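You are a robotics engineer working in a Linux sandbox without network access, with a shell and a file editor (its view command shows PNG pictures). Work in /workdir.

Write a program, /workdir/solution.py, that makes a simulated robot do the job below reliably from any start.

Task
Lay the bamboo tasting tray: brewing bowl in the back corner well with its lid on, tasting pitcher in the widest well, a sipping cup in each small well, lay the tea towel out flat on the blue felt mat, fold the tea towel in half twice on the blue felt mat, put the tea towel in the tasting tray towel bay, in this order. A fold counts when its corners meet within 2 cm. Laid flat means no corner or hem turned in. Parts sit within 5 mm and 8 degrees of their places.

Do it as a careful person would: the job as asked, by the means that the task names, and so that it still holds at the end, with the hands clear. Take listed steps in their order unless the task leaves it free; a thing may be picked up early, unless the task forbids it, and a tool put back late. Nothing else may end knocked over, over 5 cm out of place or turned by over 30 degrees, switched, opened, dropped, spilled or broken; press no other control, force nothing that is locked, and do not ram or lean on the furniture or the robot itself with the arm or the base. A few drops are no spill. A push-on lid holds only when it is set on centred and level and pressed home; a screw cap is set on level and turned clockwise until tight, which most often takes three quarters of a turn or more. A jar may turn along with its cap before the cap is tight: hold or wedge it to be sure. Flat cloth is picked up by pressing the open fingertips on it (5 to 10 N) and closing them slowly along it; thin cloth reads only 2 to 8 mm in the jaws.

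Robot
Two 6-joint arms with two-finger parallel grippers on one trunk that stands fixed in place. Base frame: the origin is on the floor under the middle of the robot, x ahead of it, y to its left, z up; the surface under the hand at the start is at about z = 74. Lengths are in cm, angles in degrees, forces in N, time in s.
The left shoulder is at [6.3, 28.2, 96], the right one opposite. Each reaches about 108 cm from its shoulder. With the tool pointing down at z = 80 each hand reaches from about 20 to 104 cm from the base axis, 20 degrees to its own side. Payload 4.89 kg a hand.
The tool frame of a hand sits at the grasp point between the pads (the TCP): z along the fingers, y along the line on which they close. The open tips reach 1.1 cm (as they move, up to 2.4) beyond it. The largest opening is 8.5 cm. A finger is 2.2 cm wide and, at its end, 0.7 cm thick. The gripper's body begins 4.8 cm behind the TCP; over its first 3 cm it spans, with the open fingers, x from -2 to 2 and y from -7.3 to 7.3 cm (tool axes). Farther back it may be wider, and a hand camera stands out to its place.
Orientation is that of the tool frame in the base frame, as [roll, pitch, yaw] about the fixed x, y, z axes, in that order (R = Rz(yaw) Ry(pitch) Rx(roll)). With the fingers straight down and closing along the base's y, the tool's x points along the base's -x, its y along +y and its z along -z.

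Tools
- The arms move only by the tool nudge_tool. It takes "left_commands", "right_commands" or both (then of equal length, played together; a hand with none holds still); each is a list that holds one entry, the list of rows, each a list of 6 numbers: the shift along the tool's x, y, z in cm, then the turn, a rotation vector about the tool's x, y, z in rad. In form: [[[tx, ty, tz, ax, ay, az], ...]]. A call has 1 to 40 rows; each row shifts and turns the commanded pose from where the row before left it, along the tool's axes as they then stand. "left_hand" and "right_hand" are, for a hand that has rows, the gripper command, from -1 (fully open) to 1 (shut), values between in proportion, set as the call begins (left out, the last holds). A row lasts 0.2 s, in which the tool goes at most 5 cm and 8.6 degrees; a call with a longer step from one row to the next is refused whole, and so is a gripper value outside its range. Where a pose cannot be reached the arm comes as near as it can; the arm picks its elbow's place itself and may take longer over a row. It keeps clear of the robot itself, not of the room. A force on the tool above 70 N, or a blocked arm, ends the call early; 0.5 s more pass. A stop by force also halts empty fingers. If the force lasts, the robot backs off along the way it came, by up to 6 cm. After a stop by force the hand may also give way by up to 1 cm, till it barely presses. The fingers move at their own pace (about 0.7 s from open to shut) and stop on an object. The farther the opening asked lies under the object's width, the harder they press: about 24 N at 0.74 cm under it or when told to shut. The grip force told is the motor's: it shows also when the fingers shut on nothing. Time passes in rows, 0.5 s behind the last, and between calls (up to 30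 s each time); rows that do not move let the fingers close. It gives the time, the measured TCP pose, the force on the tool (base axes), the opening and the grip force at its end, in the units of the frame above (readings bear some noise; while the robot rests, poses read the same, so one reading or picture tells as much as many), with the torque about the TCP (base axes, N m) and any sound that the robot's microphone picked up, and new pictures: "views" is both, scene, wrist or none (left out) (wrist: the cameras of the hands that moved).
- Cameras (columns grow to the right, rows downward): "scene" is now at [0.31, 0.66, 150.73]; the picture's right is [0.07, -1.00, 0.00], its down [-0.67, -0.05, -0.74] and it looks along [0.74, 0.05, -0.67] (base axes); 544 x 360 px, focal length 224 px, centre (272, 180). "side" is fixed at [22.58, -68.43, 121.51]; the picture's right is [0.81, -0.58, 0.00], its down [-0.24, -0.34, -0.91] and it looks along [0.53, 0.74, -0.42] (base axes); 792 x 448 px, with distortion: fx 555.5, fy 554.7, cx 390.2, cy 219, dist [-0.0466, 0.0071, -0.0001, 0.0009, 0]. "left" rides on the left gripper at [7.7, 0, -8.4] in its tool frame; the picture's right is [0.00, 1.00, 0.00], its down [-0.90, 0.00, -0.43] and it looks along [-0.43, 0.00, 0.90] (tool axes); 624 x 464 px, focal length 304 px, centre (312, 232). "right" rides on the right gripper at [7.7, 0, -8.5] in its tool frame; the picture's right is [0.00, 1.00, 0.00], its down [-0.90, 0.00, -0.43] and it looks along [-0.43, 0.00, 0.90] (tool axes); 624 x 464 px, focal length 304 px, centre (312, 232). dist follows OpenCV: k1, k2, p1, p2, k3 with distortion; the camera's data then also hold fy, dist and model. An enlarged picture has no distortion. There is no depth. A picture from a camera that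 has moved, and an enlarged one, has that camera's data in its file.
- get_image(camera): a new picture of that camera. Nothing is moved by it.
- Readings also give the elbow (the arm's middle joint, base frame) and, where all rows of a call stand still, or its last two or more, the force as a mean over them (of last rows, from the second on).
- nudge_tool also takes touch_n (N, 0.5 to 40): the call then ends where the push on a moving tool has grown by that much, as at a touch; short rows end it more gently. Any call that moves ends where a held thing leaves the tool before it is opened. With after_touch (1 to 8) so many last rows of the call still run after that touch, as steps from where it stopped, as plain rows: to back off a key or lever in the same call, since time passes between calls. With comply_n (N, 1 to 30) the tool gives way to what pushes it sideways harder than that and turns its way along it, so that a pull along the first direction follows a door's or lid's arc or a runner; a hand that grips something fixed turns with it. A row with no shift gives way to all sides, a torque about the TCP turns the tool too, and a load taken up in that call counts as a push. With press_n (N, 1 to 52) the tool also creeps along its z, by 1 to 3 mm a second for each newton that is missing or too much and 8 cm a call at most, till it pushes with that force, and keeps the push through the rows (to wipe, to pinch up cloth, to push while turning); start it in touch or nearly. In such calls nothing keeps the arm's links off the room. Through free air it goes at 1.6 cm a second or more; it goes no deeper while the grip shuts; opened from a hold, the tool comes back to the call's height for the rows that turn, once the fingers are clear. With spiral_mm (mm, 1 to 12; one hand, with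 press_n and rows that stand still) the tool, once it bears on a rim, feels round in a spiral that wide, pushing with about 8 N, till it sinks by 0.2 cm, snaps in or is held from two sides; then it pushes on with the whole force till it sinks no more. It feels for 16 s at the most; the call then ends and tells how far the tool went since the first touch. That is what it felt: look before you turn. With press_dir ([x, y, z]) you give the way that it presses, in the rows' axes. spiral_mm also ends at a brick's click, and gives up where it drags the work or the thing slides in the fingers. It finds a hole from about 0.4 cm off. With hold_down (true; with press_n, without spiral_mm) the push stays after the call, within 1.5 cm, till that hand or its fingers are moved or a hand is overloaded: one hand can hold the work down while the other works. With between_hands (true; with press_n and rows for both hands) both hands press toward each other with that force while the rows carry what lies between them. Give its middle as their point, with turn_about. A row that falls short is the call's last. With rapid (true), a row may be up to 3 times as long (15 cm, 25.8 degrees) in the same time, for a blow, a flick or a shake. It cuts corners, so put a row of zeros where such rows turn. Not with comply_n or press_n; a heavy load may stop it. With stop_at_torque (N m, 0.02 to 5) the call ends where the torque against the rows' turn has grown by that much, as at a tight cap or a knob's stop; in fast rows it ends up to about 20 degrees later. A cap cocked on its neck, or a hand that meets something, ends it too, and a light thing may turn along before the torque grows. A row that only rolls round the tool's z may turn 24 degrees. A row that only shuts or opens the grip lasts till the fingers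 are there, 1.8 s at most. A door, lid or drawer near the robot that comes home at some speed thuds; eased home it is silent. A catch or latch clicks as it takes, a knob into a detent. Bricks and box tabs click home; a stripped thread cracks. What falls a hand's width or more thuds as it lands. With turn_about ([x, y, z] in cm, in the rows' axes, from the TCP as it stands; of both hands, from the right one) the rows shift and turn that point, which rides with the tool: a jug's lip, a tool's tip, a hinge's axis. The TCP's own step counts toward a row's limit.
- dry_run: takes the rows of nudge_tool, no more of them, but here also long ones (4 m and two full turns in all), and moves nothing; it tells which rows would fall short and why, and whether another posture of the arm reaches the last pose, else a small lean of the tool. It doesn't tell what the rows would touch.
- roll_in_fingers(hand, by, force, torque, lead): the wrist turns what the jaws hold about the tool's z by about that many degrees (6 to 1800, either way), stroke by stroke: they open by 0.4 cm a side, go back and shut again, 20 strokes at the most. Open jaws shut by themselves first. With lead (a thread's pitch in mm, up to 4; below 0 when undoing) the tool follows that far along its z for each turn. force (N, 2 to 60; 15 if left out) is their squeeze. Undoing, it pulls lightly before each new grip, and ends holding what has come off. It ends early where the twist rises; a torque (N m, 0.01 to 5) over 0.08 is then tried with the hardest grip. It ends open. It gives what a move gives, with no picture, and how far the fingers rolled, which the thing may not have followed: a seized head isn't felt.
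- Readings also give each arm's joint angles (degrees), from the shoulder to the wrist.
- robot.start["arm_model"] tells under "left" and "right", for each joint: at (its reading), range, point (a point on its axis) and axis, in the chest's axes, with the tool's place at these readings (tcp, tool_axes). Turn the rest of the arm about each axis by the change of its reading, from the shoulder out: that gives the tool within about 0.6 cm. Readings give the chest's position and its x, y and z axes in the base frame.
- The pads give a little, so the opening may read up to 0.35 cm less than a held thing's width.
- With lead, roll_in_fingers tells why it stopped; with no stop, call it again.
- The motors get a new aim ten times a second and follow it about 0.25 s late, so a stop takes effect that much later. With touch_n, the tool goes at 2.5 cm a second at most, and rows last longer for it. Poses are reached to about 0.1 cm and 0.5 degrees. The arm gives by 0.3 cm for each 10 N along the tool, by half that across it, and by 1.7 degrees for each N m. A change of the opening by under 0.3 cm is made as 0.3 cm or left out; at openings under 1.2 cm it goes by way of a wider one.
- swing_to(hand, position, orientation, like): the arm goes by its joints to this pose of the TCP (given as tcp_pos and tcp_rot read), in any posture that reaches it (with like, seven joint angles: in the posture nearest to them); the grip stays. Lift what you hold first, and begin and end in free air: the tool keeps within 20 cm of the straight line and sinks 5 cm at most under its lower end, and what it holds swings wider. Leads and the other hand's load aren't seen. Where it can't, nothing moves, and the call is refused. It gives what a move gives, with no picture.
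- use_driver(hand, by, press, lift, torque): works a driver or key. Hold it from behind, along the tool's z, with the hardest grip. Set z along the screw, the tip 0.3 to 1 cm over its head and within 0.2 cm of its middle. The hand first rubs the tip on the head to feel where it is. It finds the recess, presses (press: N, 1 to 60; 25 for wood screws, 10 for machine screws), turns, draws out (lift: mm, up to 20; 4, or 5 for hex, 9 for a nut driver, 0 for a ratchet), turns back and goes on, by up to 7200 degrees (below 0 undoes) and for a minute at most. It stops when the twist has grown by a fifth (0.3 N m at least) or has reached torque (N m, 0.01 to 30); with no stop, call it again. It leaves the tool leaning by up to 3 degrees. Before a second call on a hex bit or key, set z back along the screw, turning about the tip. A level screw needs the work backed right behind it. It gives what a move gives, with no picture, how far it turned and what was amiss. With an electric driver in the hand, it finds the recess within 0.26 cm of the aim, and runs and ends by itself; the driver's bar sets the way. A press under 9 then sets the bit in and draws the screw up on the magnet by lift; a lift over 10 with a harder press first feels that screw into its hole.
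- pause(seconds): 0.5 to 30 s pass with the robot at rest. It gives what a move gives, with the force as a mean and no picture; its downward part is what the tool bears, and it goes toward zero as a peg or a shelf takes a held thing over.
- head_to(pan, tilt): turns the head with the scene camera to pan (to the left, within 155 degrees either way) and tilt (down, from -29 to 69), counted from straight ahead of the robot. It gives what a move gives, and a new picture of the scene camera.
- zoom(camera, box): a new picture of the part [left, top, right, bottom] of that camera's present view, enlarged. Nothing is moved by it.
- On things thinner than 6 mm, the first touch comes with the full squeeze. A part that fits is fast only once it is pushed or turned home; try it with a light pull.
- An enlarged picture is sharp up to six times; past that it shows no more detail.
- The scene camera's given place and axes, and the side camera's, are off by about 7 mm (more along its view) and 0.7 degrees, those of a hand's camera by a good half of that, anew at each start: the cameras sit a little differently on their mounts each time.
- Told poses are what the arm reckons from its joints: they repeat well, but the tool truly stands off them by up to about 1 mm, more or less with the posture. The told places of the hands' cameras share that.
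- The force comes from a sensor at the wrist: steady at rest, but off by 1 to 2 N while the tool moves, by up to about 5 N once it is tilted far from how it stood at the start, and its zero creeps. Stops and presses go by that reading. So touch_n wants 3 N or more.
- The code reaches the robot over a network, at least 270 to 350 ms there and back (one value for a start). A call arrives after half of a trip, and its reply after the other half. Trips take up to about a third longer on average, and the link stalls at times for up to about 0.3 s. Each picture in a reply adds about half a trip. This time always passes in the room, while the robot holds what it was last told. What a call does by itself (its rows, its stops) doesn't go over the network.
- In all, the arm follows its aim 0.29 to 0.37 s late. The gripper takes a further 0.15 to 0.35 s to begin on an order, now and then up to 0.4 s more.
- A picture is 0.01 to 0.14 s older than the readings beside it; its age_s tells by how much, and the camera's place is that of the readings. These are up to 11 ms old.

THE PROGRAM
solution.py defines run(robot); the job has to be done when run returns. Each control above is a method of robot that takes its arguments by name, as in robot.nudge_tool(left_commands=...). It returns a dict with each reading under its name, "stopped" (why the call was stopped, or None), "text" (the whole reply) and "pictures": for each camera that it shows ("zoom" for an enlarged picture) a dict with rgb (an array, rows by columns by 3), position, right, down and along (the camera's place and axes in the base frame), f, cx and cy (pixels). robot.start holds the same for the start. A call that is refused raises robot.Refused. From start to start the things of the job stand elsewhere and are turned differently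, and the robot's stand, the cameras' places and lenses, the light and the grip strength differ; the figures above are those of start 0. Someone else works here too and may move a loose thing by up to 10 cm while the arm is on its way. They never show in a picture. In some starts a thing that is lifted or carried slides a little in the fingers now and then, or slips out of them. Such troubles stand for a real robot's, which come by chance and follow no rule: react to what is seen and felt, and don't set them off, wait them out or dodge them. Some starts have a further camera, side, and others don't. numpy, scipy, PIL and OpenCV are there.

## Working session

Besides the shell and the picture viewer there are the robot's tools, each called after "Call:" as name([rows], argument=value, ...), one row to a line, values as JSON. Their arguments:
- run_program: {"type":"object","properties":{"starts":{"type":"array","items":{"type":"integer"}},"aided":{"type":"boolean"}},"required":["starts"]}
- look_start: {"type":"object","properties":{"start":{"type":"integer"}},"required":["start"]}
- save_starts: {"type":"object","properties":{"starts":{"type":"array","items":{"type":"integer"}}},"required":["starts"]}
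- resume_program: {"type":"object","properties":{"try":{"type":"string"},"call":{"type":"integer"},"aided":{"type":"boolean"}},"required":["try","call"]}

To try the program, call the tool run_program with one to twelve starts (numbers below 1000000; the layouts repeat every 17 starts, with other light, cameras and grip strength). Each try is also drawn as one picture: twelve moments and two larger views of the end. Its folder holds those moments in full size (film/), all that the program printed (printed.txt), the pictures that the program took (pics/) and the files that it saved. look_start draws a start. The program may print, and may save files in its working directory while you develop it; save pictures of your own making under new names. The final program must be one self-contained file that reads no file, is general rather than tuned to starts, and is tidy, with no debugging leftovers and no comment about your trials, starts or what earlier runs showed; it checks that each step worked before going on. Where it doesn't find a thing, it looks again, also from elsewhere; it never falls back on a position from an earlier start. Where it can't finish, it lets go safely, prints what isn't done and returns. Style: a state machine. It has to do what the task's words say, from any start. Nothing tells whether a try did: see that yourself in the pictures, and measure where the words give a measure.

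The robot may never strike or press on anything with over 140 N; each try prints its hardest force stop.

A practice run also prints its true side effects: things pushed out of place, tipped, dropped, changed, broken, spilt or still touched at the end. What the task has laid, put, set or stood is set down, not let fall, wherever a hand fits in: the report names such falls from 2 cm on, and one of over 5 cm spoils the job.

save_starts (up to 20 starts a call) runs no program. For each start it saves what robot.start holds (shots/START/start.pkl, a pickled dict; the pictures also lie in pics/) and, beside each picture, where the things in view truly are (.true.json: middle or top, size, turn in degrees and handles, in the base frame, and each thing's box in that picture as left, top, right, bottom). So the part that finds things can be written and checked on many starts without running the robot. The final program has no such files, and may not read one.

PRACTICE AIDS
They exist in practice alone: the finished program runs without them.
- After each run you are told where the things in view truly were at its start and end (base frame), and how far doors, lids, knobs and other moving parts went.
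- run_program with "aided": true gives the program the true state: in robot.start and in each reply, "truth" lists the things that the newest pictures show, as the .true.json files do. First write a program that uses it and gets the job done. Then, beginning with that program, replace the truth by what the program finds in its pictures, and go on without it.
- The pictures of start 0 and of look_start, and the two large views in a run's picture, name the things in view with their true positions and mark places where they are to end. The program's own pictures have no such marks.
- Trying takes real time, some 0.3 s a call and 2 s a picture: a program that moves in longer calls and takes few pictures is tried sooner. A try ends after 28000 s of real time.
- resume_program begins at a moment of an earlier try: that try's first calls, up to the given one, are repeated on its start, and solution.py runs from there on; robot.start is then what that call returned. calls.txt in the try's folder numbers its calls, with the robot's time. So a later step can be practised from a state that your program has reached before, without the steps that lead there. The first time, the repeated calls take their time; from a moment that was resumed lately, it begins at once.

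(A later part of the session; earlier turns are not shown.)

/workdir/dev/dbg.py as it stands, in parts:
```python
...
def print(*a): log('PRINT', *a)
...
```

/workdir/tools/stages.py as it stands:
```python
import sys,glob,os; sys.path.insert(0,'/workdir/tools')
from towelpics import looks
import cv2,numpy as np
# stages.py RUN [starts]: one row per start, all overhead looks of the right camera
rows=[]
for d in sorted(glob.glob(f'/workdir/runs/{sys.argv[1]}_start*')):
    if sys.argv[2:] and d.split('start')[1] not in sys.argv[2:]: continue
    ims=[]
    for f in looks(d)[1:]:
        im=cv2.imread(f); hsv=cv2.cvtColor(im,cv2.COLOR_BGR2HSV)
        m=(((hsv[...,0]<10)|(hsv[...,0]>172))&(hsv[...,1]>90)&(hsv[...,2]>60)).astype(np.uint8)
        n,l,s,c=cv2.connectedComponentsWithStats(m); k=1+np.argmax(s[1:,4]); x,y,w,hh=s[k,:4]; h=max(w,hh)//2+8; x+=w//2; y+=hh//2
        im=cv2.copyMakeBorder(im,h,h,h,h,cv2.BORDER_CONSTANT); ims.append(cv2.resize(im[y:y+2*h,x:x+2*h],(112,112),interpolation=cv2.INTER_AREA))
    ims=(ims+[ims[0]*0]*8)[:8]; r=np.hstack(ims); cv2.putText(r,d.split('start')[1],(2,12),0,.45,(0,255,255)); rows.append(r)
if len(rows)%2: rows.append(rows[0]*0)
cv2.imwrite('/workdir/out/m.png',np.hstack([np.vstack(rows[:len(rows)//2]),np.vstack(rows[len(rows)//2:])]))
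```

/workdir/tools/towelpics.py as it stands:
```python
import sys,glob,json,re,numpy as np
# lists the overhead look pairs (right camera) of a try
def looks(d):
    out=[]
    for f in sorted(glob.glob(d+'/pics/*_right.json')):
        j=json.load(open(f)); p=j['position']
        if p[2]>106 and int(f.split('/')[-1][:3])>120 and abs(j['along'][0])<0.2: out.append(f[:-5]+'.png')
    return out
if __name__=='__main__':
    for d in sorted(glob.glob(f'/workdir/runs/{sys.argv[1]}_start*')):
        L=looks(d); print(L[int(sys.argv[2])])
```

Call:
run_program(starts=[134,135,136,137,138,139,140,141,142,143,144,145])

```text
start 134: the program ran to its end; ended at 634 s after 320 calls; force stops 0; side effects: none; picture: runs/049_start134/film.png
truly, at the start (base frame, cm): bamboo tasting tray middle [74.5, 31.7, 75.1], turned -92.0 degrees; brewing bowl middle [91.9, 49.5, 76.4], turned 23.0 degrees; tasting pitcher middle [90.9, 27.7, 76.4], turned -5.0 degrees; sipping cup middle [90.9, 19.9, 75.4], turned -17.0 degrees; sipping cup middle [102.3, 14.4, 75.4], turned -4.0 degrees; brewing bowl lid middle [91.9, 38.4, 75.3], turned 27.0 degrees; tea towel middle [77.4, -31.9, 75.4], its own corners [[80.0, -33.5, 74.1], [85.5, -37.3, 74.1], [72.6, -39.1, 74.1], [66.9, -22.2, 74.7]], 37% lying open; blue felt mat top [81.0, -5.5, 74.4], turned -90.0 degrees; tasting tray towel bay top [74.3, 24.9, 74.6], turned -92.0 degrees; bamboo size sign middle [74.0, -56.0, 80.9], turned -85.0 degrees; folded green t-shirt middle [74.3, -55.7, 77.1], turned -89.0 degrees
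truly, at the end (base frame, cm): bamboo tasting tray middle [74.5, 31.7, 75.1], turned -92.0 degrees; brewing bowl middle [80.0, 45.1, 77.7], turned 25.0 degrees; tasting pitcher middle [79.8, 38.4, 77.7], turned -4.0 degrees; sipping cup middle [70.1, 45.4, 76.7], turned -16.0 degrees; sipping cup middle [69.9, 38.8, 76.7], turned 70.0 degrees; brewing bowl lid middle [80.2, 45.1, 80.8], turned 12.0 degrees; tea towel middle [74.5, 25.3, 75.1], its own corners [[67.8, 18.6, 75.5], [68.4, 18.8, 75.3], [68.2, 18.8, 75.2], [68.6, 18.5, 75.6]], 24% lying open; blue felt mat top [81.0, -5.5, 74.4], turned -90.0 degrees; tasting tray towel bay top [74.3, 24.9, 74.6], turned -92.0 degrees; bamboo size sign middle [74.0, -56.0, 80.9], turned -85.0 degrees; folded green t-shirt middle [74.3, -55.7, 77.1], turned -89.0 degrees; folded green t-shirt middle [75.4, -56.4, 75.0], turned -91.0 degrees; lacquer tray middle [94.5, -55.0, 74.6], turned -90.0 degrees
Done.

start 135: the program ran to its end; ended at 615 s after 308 calls; force stops 0; side effects: none; picture: runs/049_start135/film.png
truly, at the start (base frame, cm): bamboo tasting tray middle [72.1, 30.2, 75.1], turned -92.0 degrees; brewing bowl middle [94.3, 45.8, 76.4], turned -1.0 degrees; tasting pitcher middle [90.1, 26.1, 76.4], turned -25.0 degrees; sipping cup middle [90.1, 14.0, 75.4], turned -12.0 degrees; sipping cup middle [102.8, 13.1, 75.4], turned 21.0 degrees; brewing bowl lid middle [95.5, 36.0, 75.3], turned 27.0 degrees; tea towel middle [77.4, -31.9, 75.4], its own corners [[80.0, -33.5, 74.1], [85.5, -37.3, 74.1], [72.6, -39.1, 74.1], [66.9, -22.2, 74.7]], 37% lying open; blue felt mat top [81.0, -5.5, 74.4], turned -90.0 degrees; tasting tray towel bay top [72.0, 23.4, 74.6], turned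 -92.0 degrees; bamboo size sign middle [74.0, -56.0, 80.9], turned -85.0 degrees; folded green t-shirt middle [74.3, -55.7, 77.1], turned -89.0 degrees
truly, at the end (base frame, cm): bamboo tasting tray middle [72.1, 30.1, 75.1], turned -92.0 degrees; brewing bowl middle [77.3, 43.6, 77.7], turned -2.0 degrees; tasting pitcher middle [77.2, 36.9, 77.7], turned 2.0 degrees; sipping cup middle [67.5, 43.9, 76.7], turned -43.0 degrees; sipping cup middle [67.2, 37.1, 76.7], turned 96.0 degrees; brewing bowl lid middle [77.1, 43.7, 80.8], turned 27.0 degrees; tea towel middle [72.0, 23.8, 75.1], its own corners [[65.2, 17.0, 75.0], [65.7, 17.3, 74.9], [65.4, 17.0, 74.7], [65.8, 16.9, 75.3]], 25% lying open; blue felt mat top [81.0, -5.5, 74.4], turned -90.0 degrees; tasting tray towel bay top [71.8, 23.3, 74.6], turned -92.0 degrees; bamboo size sign middle [74.0, -56.0, 80.9], turned -85.0 degrees; folded green t-shirt middle [74.3, -55.7, 77.1], turned -89.0 degrees; folded green t-shirt middle [75.4, -56.4, 75.0], turned -91.0 degrees; lacquer tray middle [94.5, -55.0, 74.6], turned -90.0 degrees
Done.

start 136: the program ran to its end; ended at 630 s after 306 calls; force stops 0; side effects: none; picture: runs/049_start136/film.png
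truly, at the start (base frame, cm): bamboo tasting tray middle [73.7, 30.3, 75.1], turned -91.0 degrees; brewing bowl middle [91.9, 48.8, 76.4], turned -7.0 degrees; tasting pitcher middle [90.9, 25.2, 76.4], turned -3.0 degrees; sipping cup middle [91.5, 16.2, 75.4], turned 2.0 degrees; sipping cup middle [104.1, 18.1, 75.4], turned -13.0 degrees; brewing bowl lid middle [96.8, 34.3, 75.3], turned 4.0 degrees; tea towel middle [77.4, -31.9, 75.4], its own corners [[80.0, -33.5, 74.1], [85.5, -37.3, 74.1], [72.6, -39.1, 74.1], [66.9, -22.2, 74.7]], 37% lying open; blue felt mat top [81.0, -5.5, 74.4], turned -90.0 degrees; tasting tray towel bay top [73.6, 23.5, 74.6], turned -91.0 degrees
truly, at the end (base frame, cm): bamboo tasting tray middle [73.7, 30.3, 75.1], turned -91.0 degrees; brewing bowl middle [78.8, 43.6, 77.7], turned -7.0 degrees; tasting pitcher middle [78.8, 37.2, 77.7], turned 0.0 degrees; sipping cup middle [68.9, 43.9, 76.7], turned -14.0 degrees; sipping cup middle [68.8, 37.1, 76.7], turned 76.0 degrees; brewing bowl lid middle [78.6, 43.6, 80.8], turned 18.0 degrees; tea towel middle [73.5, 23.8, 75.0], its own corners [[66.9, 16.9, 75.0], [67.0, 16.8, 74.9], [66.8, 16.7, 74.7], [68.0, 16.7, 75.3]], 26% lying open; blue felt mat top [81.0, -5.5, 74.4], turned -90.0 degrees; tasting tray towel bay top [73.6, 23.5, 74.6], turned -91.0 degrees; bamboo size sign middle [74.0, -56.0, 80.9], turned -85.0 degrees; folded green t-shirt middle [74.3, -55.7, 77.1], turned -89.0 degrees; folded green t-shirt middle [75.4, -56.4, 75.0], turned -91.0 degrees; lacquer tray middle [94.5, -55.0, 74.6], turned -90.0 degrees
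Done.

start 137: the program ran to its end; ended at 616 s after 297 calls; force stops 0; side effects: none; picture: runs/049_start137/film.png
truly, at the start (base frame, cm): bamboo tasting tray middle [72.2, 36.6, 75.1], turned -86.0 degrees; brewing bowl middle [93.8, 48.5, 76.4], turned 17.0 degrees; tasting pitcher middle [94.2, 27.5, 76.4], turned -7.0 degrees; sipping cup middle [89.0, 16.7, 75.4], turned 9.0 degrees; sipping cup middle [104.8, 15.4, 75.4], turned -21.0 degrees; brewing bowl lid middle [96.0, 35.7, 75.3], turned 3.0 degrees; tea towel middle [77.4, -31.9, 75.4], its own corners [[80.0, -33.5, 74.1], [85.5, -37.3, 74.1], [72.6, -39.1, 74.1], [66.9, -22.2, 74.7]], 37% lying open; blue felt mat top [81.0, -5.5, 74.4], turned -90.0 degrees; tasting tray towel bay top [72.7, 29.8, 74.6], turned -86.0 degrees; bamboo size sign middle [74.0, -56.0, 80.9], turned -85.0 degrees; folded green t-shirt middle [74.3, -55.7, 77.1], turned -89.0 degrees; folded green t-shirt middle [75.4, -56.4, 75.0], turned -91.0 degrees
truly, at the end (base frame, cm): bamboo tasting tray middle [72.1, 36.5, 75.1], turned -86.0 degrees; brewing bowl middle [76.2, 50.5, 77.7], turned 16.0 degrees; tasting pitcher middle [76.6, 43.8, 77.7], turned 4.0 degrees; sipping cup middle [66.3, 49.6, 76.7], turned 1.0 degrees; sipping cup middle [66.7, 43.0, 76.7], turned 74.0 degrees; brewing bowl lid middle [76.1, 50.5, 80.8], turned 17.0 degrees; tea towel middle [72.6, 30.1, 75.0], its own corners [[66.3, 23.0, 75.3], [66.7, 23.0, 75.2], [66.7, 22.7, 75.1], [67.2, 22.7, 75.8]], 26% lying open; blue felt mat top [81.0, -5.5, 74.4], turned -90.0 degrees; tasting tray towel bay top [72.5, 29.7, 74.6], turned -86.0 degrees; bamboo size sign middle [74.0, -56.0, 80.9], turned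 -85.0 degrees; folded green t-shirt middle [74.3, -55.7, 77.1], turned -89.0 degrees; folded green t-shirt middle [75.4, -56.4, 75.0], turned -91.0 degrees; lacquer tray middle [94.5, -55.0, 74.6], turned -90.0 degrees
Done.

start 138: the program ran to its end; ended at 629 s after 313 calls; force stops 0; side effects: none; picture: runs/049_start138/film.png
truly, at the start (base frame, cm): bamboo tasting tray middle [74.0, 32.7, 75.1], turned -86.0 degrees; brewing bowl middle [93.2, 45.3, 76.4], turned 11.0 degrees; tasting pitcher middle [94.6, 27.7, 76.4], turned -10.0 degrees; sipping cup middle [90.8, 19.5, 75.4], turned -14.0 degrees; sipping cup middle [101.0, 17.4, 75.4], turned 21.0 degrees; brewing bowl lid middle [96.8, 35.9, 75.3], turned 2.0 degrees; tea towel middle [77.4, -31.9, 75.4], its own corners [[80.0, -33.5, 74.1], [85.5, -37.3, 74.1], [72.6, -39.1, 74.1], [66.9, -22.2, 74.7]], 37% lying open; blue felt mat top [81.0, -5.5, 74.4], turned -90.0 degrees; tasting tray towel bay top [74.4, 25.9, 74.6], turned -86.0 degrees
truly, at the end (base frame, cm): bamboo tasting tray middle [74.0, 32.7, 75.1], turned -86.0 degrees; brewing bowl middle [78.0, 46.6, 77.7], turned 10.0 degrees; tasting pitcher middle [78.5, 39.8, 77.7], turned 4.0 degrees; sipping cup middle [68.1, 46.0, 76.7], turned -29.0 degrees; sipping cup middle [68.6, 39.1, 76.7], turned 74.0 degrees; brewing bowl lid middle [78.0, 46.5, 80.8], turned 58.0 degrees; tea towel middle [74.3, 26.1, 75.0], its own corners [[68.1, 18.8, 75.0], [68.2, 18.8, 74.9], [68.2, 18.7, 74.7], [69.0, 18.8, 75.3]], 26% lying open; blue felt mat top [81.0, -5.5, 74.4], turned -90.0 degrees; tasting tray towel bay top [74.4, 25.9, 74.6], turned -86.0 degrees; bamboo size sign middle [74.0, -56.0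, 80.9], turned -85.0 degrees; folded green t-shirt middle [74.3, -55.7, 77.1], turned -89.0 degrees; folded green t-shirt middle [75.4, -56.4, 75.0], turned -91.0 degrees; lacquer tray middle [94.5, -55.0, 74.6], turned -90.0 degrees
Done.

start 139: the program ran to its end; ended at 638 s after 313 calls; force stops 0; side effects: none; picture: runs/049_start139/film.png
truly, at the start (base frame, cm): bamboo tasting tray middle [72.8, 36.4, 75.1], turned -96.0 degrees; brewing bowl middle [94.2, 49.5, 76.4], turned -22.0 degrees; tasting pitcher middle [92.6, 27.2, 76.4], turned -4.0 degrees; sipping cup middle [91.0, 15.9, 75.4], turned 3.0 degrees; sipping cup middle [103.6, 7.7, 75.4], turned -34.0 degrees; brewing bowl lid middle [95.3, 38.0, 75.3], turned -14.0 degrees; tea towel middle [77.4, -31.9, 75.4], its own corners [[80.0, -33.5, 74.1], [85.5, -37.3, 74.1], [72.6, -39.1, 74.1], [66.9, -22.2, 74.7]], 37% lying open; blue felt mat top [81.0, -5.5, 74.4], turned -90.0 degrees; tasting tray towel bay top [72.1, 29.6, 74.6], turned -96.0 degrees; bamboo size sign middle [74.0, -56.0, 80.9], turned -85.0 degrees
truly, at the end (base frame, cm): bamboo tasting tray middle [72.8, 36.4, 75.1], turned -96.0 degrees; brewing bowl middle [79.2, 49.4, 77.7], turned -21.0 degrees; tasting pitcher middle [78.4, 42.7, 77.7], turned 2.0 degrees; sipping cup middle [69.3, 50.3, 76.7], turned 2.0 degrees; sipping cup middle [68.4, 43.6, 76.8], turned 59.0 degrees; brewing bowl lid middle [79.1, 49.4, 80.8], turned -14.0 degrees; tea towel middle [72.4, 30.2, 75.1], its own corners [[65.3, 24.0, 75.5], [65.6, 23.8, 75.4], [65.4, 23.7, 75.0], [66.1, 23.9, 75.9]], 25% lying open; blue felt mat top [81.0, -5.5, 74.4], turned -90.0 degrees; tasting tray towel bay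 top [72.1, 29.6, 74.6], turned -96.0 degrees; bamboo size sign middle [74.0, -56.0, 80.9], turned -85.0 degrees; folded green t-shirt middle [74.3, -55.7, 77.1], turned -89.0 degrees; folded green t-shirt middle [75.4, -56.4, 75.0], turned -91.0 degrees; lacquer tray middle [94.5, -55.0, 74.6], turned -90.0 degrees
Done.

start 140: the program ran to its end; ended at 606 s after 311 calls; force stops 0; side effects: none; picture: runs/049_start140/film.png
truly, at the start (base frame, cm): bamboo tasting tray middle [71.6, 35.5, 75.1], turned -88.0 degrees; brewing bowl middle [101.4, 36.8, 76.4], turned -3.0 degrees; tasting pitcher middle [87.8, 26.3, 76.4], turned 12.0 degrees; sipping cup middle [91.0, 16.3, 75.4], turned 5.0 degrees; sipping cup middle [96.4, 24.9, 75.4], turned -22.0 degrees; brewing bowl lid middle [91.4, 40.0, 75.3], turned 3.0 degrees; tea towel middle [77.4, -31.9, 75.4], its own corners [[80.0, -33.5, 74.1], [85.5, -37.3, 74.1], [72.6, -39.1, 74.1], [66.9, -22.2, 74.7]], 37% lying open; blue felt mat top [81.0, -5.5, 74.4], turned -90.0 degrees; tasting tray towel bay top [71.8, 28.7, 74.6], turned -88.0 degrees
truly, at the end (base frame, cm): bamboo tasting tray middle [71.5, 35.5, 75.1], turned -88.0 degrees; brewing bowl middle [76.2, 49.2, 77.7], turned 42.0 degrees; tasting pitcher middle [76.2, 42.5, 77.7], turned 2.0 degrees; sipping cup middle [66.4, 42.3, 76.7], turned 5.0 degrees; sipping cup middle [66.1, 49.1, 76.7], turned -6.0 degrees; brewing bowl lid middle [76.2, 49.3, 80.8], turned 4.0 degrees; tea towel middle [71.8, 29.1, 75.1], its own corners [[65.7, 21.9, 75.1], [65.8, 22.0, 74.9], [65.7, 21.8, 74.7], [66.1, 22.0, 75.4]], 26% lying open; blue felt mat top [81.0, -5.5, 74.4], turned -90.0 degrees; tasting tray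 towel bay top [71.7, 28.7, 74.6], turned -88.0 degrees; bamboo size sign middle [74.0, -56.0, 80.9], turned -85.0 degrees; folded green t-shirt middle [74.3, -55.7, 77.1], turned -89.0 degrees; folded green t-shirt middle [75.4, -56.4, 75.0], turned -91.0 degrees; lacquer tray middle [94.5, -55.0, 74.6], turned -90.0 degrees
Done.

start 141: the program ran to its end; ended at 621 s after 309 calls; force stops 0; side effects: none; picture: runs/049_start141/film.png
truly, at the start (base frame, cm): bamboo tasting tray middle [73.3, 36.4, 75.1], turned -94.0 degrees; brewing bowl middle [97.3, 47.7, 76.4], turned 16.0 degrees; tasting pitcher middle [94.0, 28.0, 76.4], turned 0.0 degrees; sipping cup middle [91.6, 17.1, 75.4], turned 4.0 degrees; sipping cup middle [100.4, 19.0, 75.4], turned 5.0 degrees; brewing bowl lid middle [97.5, 35.9, 75.3], turned 3.0 degrees; tea towel middle [77.4, -31.9, 75.4], its own corners [[80.0, -33.5, 74.1], [85.5, -37.3, 74.1], [72.6, -39.1, 74.1], [66.9, -22.2, 74.7]], 37% lying open; blue felt mat top [81.0, -5.5, 74.4], turned -90.0 degrees; tasting tray towel bay top [72.8, 29.6, 74.6], turned -94.0 degrees; bamboo size sign middle [74.0, -56.0, 80.9], turned -85.0 degrees; folded green t-shirt middle [74.3, -55.7, 77.1], turned -89.0 degrees; folded green t-shirt middle [75.4, -56.4, 75.0], turned -91.0 degrees
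truly, at the end (base frame, cm): bamboo tasting tray middle [73.3, 36.3, 75.1], turned -94.0 degrees; brewing bowl middle [79.2, 49.6, 77.7], turned 32.0 degrees; tasting pitcher middle [78.6, 42.8, 77.7], turned -6.0 degrees; sipping cup middle [69.3, 50.1, 76.7], turned 1.0 degrees; sipping cup middle [68.8, 43.6, 76.7], turned 81.0 degrees; brewing bowl lid middle [79.1, 49.6, 80.8], turned 17.0 degrees; tea towel middle [73.0, 29.7, 75.1], its own corners [[65.8, 23.2, 74.9], [66.6, 23.3, 74.9], [66.3, 23.3, 74.7], [66.2, 23.1, 75.4]], 25% lying open; blue felt mat top [81.0, -5.5, 74.4], turned -90.0 degrees; tasting tray towel bay top [72.7, 29.6, 74.6], turned -94.0 degrees; bamboo size sign middle [74.0, -56.0, 80.9], turned -85.0 degrees; folded green t-shirt middle [74.3, -55.7, 77.1], turned -89.0 degrees; folded green t-shirt middle [75.4, -56.4, 75.0], turned -91.0 degrees; lacquer tray middle [94.5, -55.0, 74.6], turned -90.0 degrees
Done.

start 142: the program ran to its end; ended at 618 s after 305 calls; force stops 0; side effects: none; picture: runs/049_start142/film.png
truly, at the start (base frame, cm): bamboo tasting tray middle [72.8, 34.3, 75.1], turned -91.0 degrees; brewing bowl middle [97.0, 44.5, 76.4], turned -24.0 degrees; tasting pitcher middle [93.6, 26.7, 76.4], turned 4.0 degrees; sipping cup middle [89.1, 18.6, 75.4], turned -23.0 degrees; sipping cup middle [103.5, 18.4, 75.4], turned -5.0 degrees; brewing bowl lid middle [95.8, 35.2, 75.3], turned 4.0 degrees; tea towel middle [77.4, -31.9, 75.4], its own corners [[80.0, -33.5, 74.1], [85.5, -37.3, 74.1], [72.6, -39.1, 74.1], [66.9, -22.2, 74.7]], 37% lying open; blue felt mat top [81.0, -5.5, 74.4], turned -90.0 degrees; tasting tray towel bay top [72.6, 27.5, 74.6], turned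 -91.0 degrees; bamboo size sign middle [74.0, -56.0, 80.9], turned -85.0 degrees
truly, at the end (base frame, cm): bamboo tasting tray middle [72.7, 34.3, 75.1], turned -91.0 degrees; brewing bowl middle [78.0, 47.9, 77.7], turned -9.0 degrees; tasting pitcher middle [77.8, 41.1, 77.7], turned -2.0 degrees; sipping cup middle [68.0, 47.9, 76.7], turned -37.0 degrees; sipping cup middle [67.8, 41.3, 76.7], turned 77.0 degrees; brewing bowl lid middle [78.0, 48.1, 80.8], turned 18.0 degrees; tea towel middle [72.7, 27.9, 75.1], its own corners [[66.0, 21.0, 75.0], [66.5, 21.2, 74.9], [66.3, 21.0, 74.7], [66.1, 20.9, 75.2]], 26% lying open; blue felt mat top [81.0, -5.5, 74.4], turned -90.0 degrees; tasting tray towel bay top [72.6, 27.5, 74.6], turned -91.0 degrees; bamboo size sign middle [74.0, -56.0, 80.9], turned -85.0 degrees; folded green t-shirt middle [74.3, -55.7, 77.1], turned -89.0 degrees; folded green t-shirt middle [75.4, -56.4, 75.0], turned -91.0 degrees; lacquer tray middle [94.5, -55.0, 74.6], turned -90.0 degrees
Done.

start 143: the program ran to its end; ended at 629 s after 297 calls; force stops 0; side effects: none; picture: runs/049_start143/film.png
truly, at the start (base frame, cm): bamboo tasting tray middle [74.0, 35.4, 75.1], turned -88.0 degrees; brewing bowl middle [92.3, 44.0, 76.4], turned 4.0 degrees; tasting pitcher middle [91.5, 27.5, 76.4], turned -6.0 degrees; sipping cup middle [90.3, 15.4, 75.4], turned -2.0 degrees; sipping cup middle [104.9, 16.1, 75.4], turned 22.0 degrees; brewing bowl lid middle [94.0, 35.7, 75.3], turned -6.0 degrees; tea towel middle [77.4, -31.9, 75.4], its own corners [[80.0, -33.5, 74.1], [85.5, -37.3, 74.1], [72.6, -39.1, 74.1], [66.9, -22.2, 74.7]], 37% lying open; blue felt mat top [81.0, -5.5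, 74.4], turned -90.0 degrees; tasting tray towel bay top [74.2, 28.6, 74.6], turned -88.0 degrees; bamboo size sign middle [74.0, -56.0, 80.9], turned -85.0 degrees; folded green t-shirt middle [74.3, -55.7, 77.1], turned -89.0 degrees; folded green t-shirt middle [75.4, -56.4, 75.0], turned -91.0 degrees
truly, at the end (base frame, cm): bamboo tasting tray middle [73.9, 35.4, 75.1], turned -89.0 degrees; brewing bowl middle [78.5, 49.2, 77.7], turned -12.0 degrees; tasting pitcher middle [78.7, 42.3, 77.7], turned 5.0 degrees; sipping cup middle [68.6, 48.9, 76.7], turned -1.0 degrees; sipping cup middle [68.8, 42.2, 76.7], turned 110.0 degrees; brewing bowl lid middle [78.4, 49.3, 80.8], turned -7.0 degrees; tea towel middle [74.3, 29.2, 75.1], its own corners [[67.9, 22.2, 75.2], [68.4, 22.1, 75.2], [68.2, 21.9, 74.7], [68.7, 22.0, 75.6]], 25% lying open; blue felt mat top [81.0, -5.5, 74.4], turned -90.0 degrees; tasting tray towel bay top [74.1, 28.6, 74.6], turned -89.0 degrees; bamboo size sign middle [74.0, -56.0, 80.9], turned -85.0 degrees; folded green t-shirt middle [74.3, -55.7, 77.1], turned -89.0 degrees; folded green t-shirt middle [75.4, -56.4, 75.0], turned -91.0 degrees; lacquer tray middle [94.5, -55.0, 74.6], turned -90.0 degrees
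Done.

start 144: the program ran to its end; ended at 657 s after 317 calls; force stops 0; side effects: none; picture: runs/049_start144/film.png
truly, at the start (base frame, cm): bamboo tasting tray middle [74.0, 32.0, 75.1], turned -90.0 degrees; brewing bowl middle [96.0, 47.1, 76.4], turned -3.0 degrees; tasting pitcher middle [91.9, 27.1, 76.4], turned -2.0 degrees; sipping cup middle [91.3, 14.8, 75.4], turned -3.0 degrees; sipping cup middle [100.4, 12.9, 75.4], turned 26.0 degrees; brewing bowl lid middle [92.5, 35.7, 75.3], turned 27.0 degrees; tea towel middle [77.4, -31.9, 75.4], its own corners [[80.0, -33.5, 74.1], [85.5, -37.3, 74.1], [72.6, -39.1, 74.1], [66.9, -22.2, 74.7]], 37% lying open; blue felt mat top [81.0, -5.5, 74.4], turned -90.0 degrees; tasting tray towel bay top [74.0, 25.2, 74.6], turned -90.0 degrees
truly, at the end (base frame, cm): bamboo tasting tray middle [74.0, 32.0, 75.1], turned -90.0 degrees; brewing bowl middle [79.1, 45.5, 77.7], turned -3.0 degrees; tasting pitcher middle [79.0, 38.8, 77.7], turned -1.0 degrees; sipping cup middle [69.1, 45.6, 76.7], turned -2.0 degrees; sipping cup middle [69.1, 38.9, 76.7], turned 101.0 degrees; brewing bowl lid middle [79.1, 45.4, 80.8], turned 27.0 degrees; tea towel middle [75.0, 25.5, 75.1], its own corners [[68.3, 18.2, 74.7], [69.5, 18.7, 74.8], [68.9, 19.0, 74.7], [68.8, 18.1, 75.1]], 26% lying open; blue felt mat top [81.0, -5.5, 74.4], turned -90.0 degrees; tasting tray towel bay top [74.0, 25.2, 74.6], turned -90.0 degrees; bamboo size sign middle [74.0, -56.0, 80.9], turned -85.0 degrees; folded green t-shirt middle [74.3, -55.7, 77.1], turned -89.0 degrees; folded green t-shirt middle [75.4, -56.4, 75.0], turned -91.0 degrees; lacquer tray middle [94.5, -55.0, 74.6], turned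 -90.0 degrees
Done.

start 145: the program ran to its end; ended at 613 s after 296 calls; force stops 0; side effects: none; picture: runs/049_start145/film.png
truly, at the start (base frame, cm): bamboo tasting tray middle [74.6, 33.8, 75.1], turned -89.0 degrees; brewing bowl middle [97.5, 47.7, 76.4], turned -1.0 degrees; tasting pitcher middle [94.3, 27.3, 76.4], turned -4.0 degrees; sipping cup middle [91.3, 14.4, 75.4], turned -11.0 degrees; sipping cup middle [101.4, 19.7, 75.4], turned -2.0 degrees; brewing bowl lid middle [91.2, 39.7, 75.3], turned 1.0 degrees; tea towel middle [77.4, -31.9, 75.4], its own corners [[80.0, -33.5, 74.1], [85.5, -37.3, 74.1], [72.6, -39.1, 74.1], [66.9, -22.2, 74.7]], 37% lying open; blue felt mat top [81.0, -5.5, 74.4], turned -90.0 degrees; tasting tray towel bay top [74.7, 27.0, 74.6], turned -89.0 degrees
truly, at the end (base frame, cm): bamboo tasting tray middle [74.6, 33.8, 75.1], turned -89.0 degrees; brewing bowl middle [78.9, 47.4, 77.7], turned 13.0 degrees; tasting pitcher middle [79.3, 40.7, 77.7], turned 0.0 degrees; sipping cup middle [69.3, 47.2, 76.7], turned -6.0 degrees; sipping cup middle [69.6, 40.5, 76.8], turned 44.0 degrees; brewing bowl lid middle [79.0, 47.4, 80.8], turned -15.0 degrees; tea towel middle [74.6, 27.5, 75.0], its own corners [[68.5, 20.1, 75.0], [68.5, 20.3, 74.9], [68.5, 20.2, 74.7], [69.4, 20.2, 75.3]], 26% lying open; blue felt mat top [81.0, -5.5, 74.4], turned -90.0 degrees; tasting tray towel bay top [74.7, 27.0, 74.6], turned -89.0 degrees; bamboo size sign middle [74.0, -56.0, 80.9], turned -85.0 degrees; folded green t-shirt middle [74.3, -55.7, 77.1], turned -89.0 degrees; folded green t-shirt middle [75.4, -56.4, 75.0], turned -91.0 degrees; lacquer tray middle [94.5, -55.0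, 74.6], turned -90.0 degrees
Done.
```

```bash
cd /workdir && cat tools/parts.py; python tools/parts.py <<'EOF'
134 74.5 31.7 -92 80.0 45.1 79.8 38.4 -4 70.1 45.4 69.9 38.8 80.2 45.1
135 72.1 30.1 -92 77.3 43.6 77.2 36.9 2 67.5 43.9 67.2 37.1 77.1 43.7
136 73.7 30.3 -91 78.8 43.6 78.8 37.2 0 68.9 43.9 68.8 37.1 78.6 43.6
137 72.1 36.5 -86 76.2 50.5 76.6 43.8 4 66.3 49.6 66.7 43.0 76.1 50.5
138 74.0 32.7 -86 78.0 46.6 78.5 39.8 4 68.1 46.0 68.6 39.1 78.0 46.5
139 72.8 36.4 -96 79.2 49.4 78.4 42.7 2 69.3 50.3 68.4 43.6 79.1 49.4
140 71.5 35.5 -88 76.2 49.2 76.2 42.5 2 66.1 49.1 66.4 42.3 76.2 49.3
141 73.3 36.3 -94 79.2 49.6 78.6 42.8 -6 69.3 50.1 68.8 43.6 79.1 49.6
142 72.7 34.3 -91 78.0 47.9 77.8 41.1 -2 68.0 47.9 67.8 41.3 78.0 48.1
143 73.9 35.4 -89 78.5 49.2 78.7 42.3 5 68.6 48.9 68.8 42.2 78.4 49.3
144 74.0 32.0 -90 79.1 45.5 79.0 38.8 -1 69.1 45.6 69.1 38.9 79.1 45.4
145 74.6 33.8 -89 78.9 47.4 79.3 40.7 0 69.3 47.2 69.6 40.5 79.0 47.4
EOF
python - <<'EOF'
import numpy as np
C={134:[[67.8, 18.6, 75.5], [68.4, 18.8, 75.3], [68.2, 18.8, 75.2], [68.6, 18.5, 75.6]],
135:[[65.2, 17.0, 75.0], [65.7, 17.3, 74.9], [65.4, 17.0, 74.7], [65.8, 16.9, 75.3]],
136:[[66.9, 16.9, 75.0], [67.0, 16.8, 74.9], [66.8, 16.7, 74.7], [68.0, 16.7, 75.3]],
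137:[[66.3, 23.0, 75.3], [66.7, 23.0, 75.2], [66.7, 22.7, 75.1], [67.2, 22.7, 75.8]],
138:[[68.1, 18.8, 75.0], [68.2, 18.8, 74.9], [68.2, 18.7, 74.7], [69.0, 18.8, 75.3]],
139:[[65.3, 24.0, 75.5], [65.6, 23.8, 75.4], [65.4, 23.7, 75.0], [66.1, 23.9, 75.9]],
140:[[65.7, 21.9, 75.1], [65.8, 22.0, 74.9], [65.7, 21.8, 74.7], [66.1, 22.0, 75.4]],
141:[[65.8, 23.2, 74.9], [66.6, 23.3, 74.9], [66.3, 23.3, 74.7], [66.2, 23.1, 75.4]],
142:[[66.0, 21.0, 75.0], [66.5, 21.2, 74.9], [66.3, 21.0, 74.7], [66.1, 20.9, 75.2]],
143:[[67.9, 22.2, 75.2], [68.4, 22.1, 75.2], [68.2, 21.9, 74.7], [68.7, 22.0, 75.6]],
144:[[68.3, 18.2, 74.7], [69.5, 18.7, 74.8], [68.9, 19.0, 74.7], [68.8, 18.1, 75.1]],
145:[[68.5, 20.1, 75.0], [68.5, 20.3, 74.9], [68.5, 20.2, 74.7], [69.4, 20.2, 75.3]]}
for k,c in C.items():
    c=np.array(c); print(k, round(np.linalg.norm(c[:,None]-c[None],axis=2).max(),2))
EOF
for i in $(seq 134 145); do echo -n "$i: "; tr '\n' '|' < runs/049_start$i/printed.txt; echo; done; python tools/stages.py 049
```

```text
import numpy as np,sys
# parts.py "tray x y yaw | bowl x y | pitcher x y yaw | cup x y | cup x y | lid x y" per line on stdin
for l in sys.stdin:
    v=list(map(float,l.split())); s=int(v[0]); c=np.array(v[1:3]); a=np.radians(v[3]+90); A=np.array([[np.cos(a),np.sin(a)],[-np.sin(a),np.cos(a)]])
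    P=[v[4:6],v[6:8],v[9:11],v[11:13],v[13:15]]; loc=[(np.array(p)-c)@A.T for p in P]
    W=[[(5,13.5)],[(5,6.8)],[(-5,13.5),(-5,6.8)],[(-5,13.5),(-5,6.8)],[(5,13.5)]]
    print(s,[round(float(min(np.linalg.norm(p-w) for w in ws)),2) for p,ws in zip(loc,W)],'spout',v[8]-v[3]-90)
134 [0.09, 0.1, 0.13, 0.21, 0.25] spout -2.0
135 [0.32, 0.22, 0.15, 0.14, 0.55] spout 4.0
136 [0.17, 0.19, 0.04, 0.09, 0.35] spout 1.0
137 [0.19, 0.17, 0.13, 0.09, 0.19] spout 0.0
138 [0.1, 0.03, 0.18, 0.07, 0.05] spout 0.0
139 [0.1, 0.1, 0.08, 0.16, 0.13] spout 8.0
140 [0.18, 0.07, 0.29, 0.22, 0.22] spout 0.0
141 [0.18, 0.17, 0.05, 0.17, 0.22] spout -2.0
142 [0.2, 0.09, 0.07, 0.12, 0.39] spout -1.0
143 [0.27, 0.08, 0.11, 0.09, 0.41] spout 4.0
144 [0.1, 0.0, 0.14, 0.14, 0.14] spout -1.0
145 [0.46, 0.18, 0.07, 0.12, 0.36] spout -1.0
134 0.81
135 0.73
136 1.34
137 1.07
138 1.0
139 1.16
140 0.83
141 0.81
142 0.58
143 1.03
144 1.3
145 1.08
134: Done.|
135: Done.|
136: Done.|
137: Done.|
138: Done.|
139: Done.|
140: Done.|
141: Done.|
142: Done.|
143: Done.|
144: Done.|
145: Done.|
```

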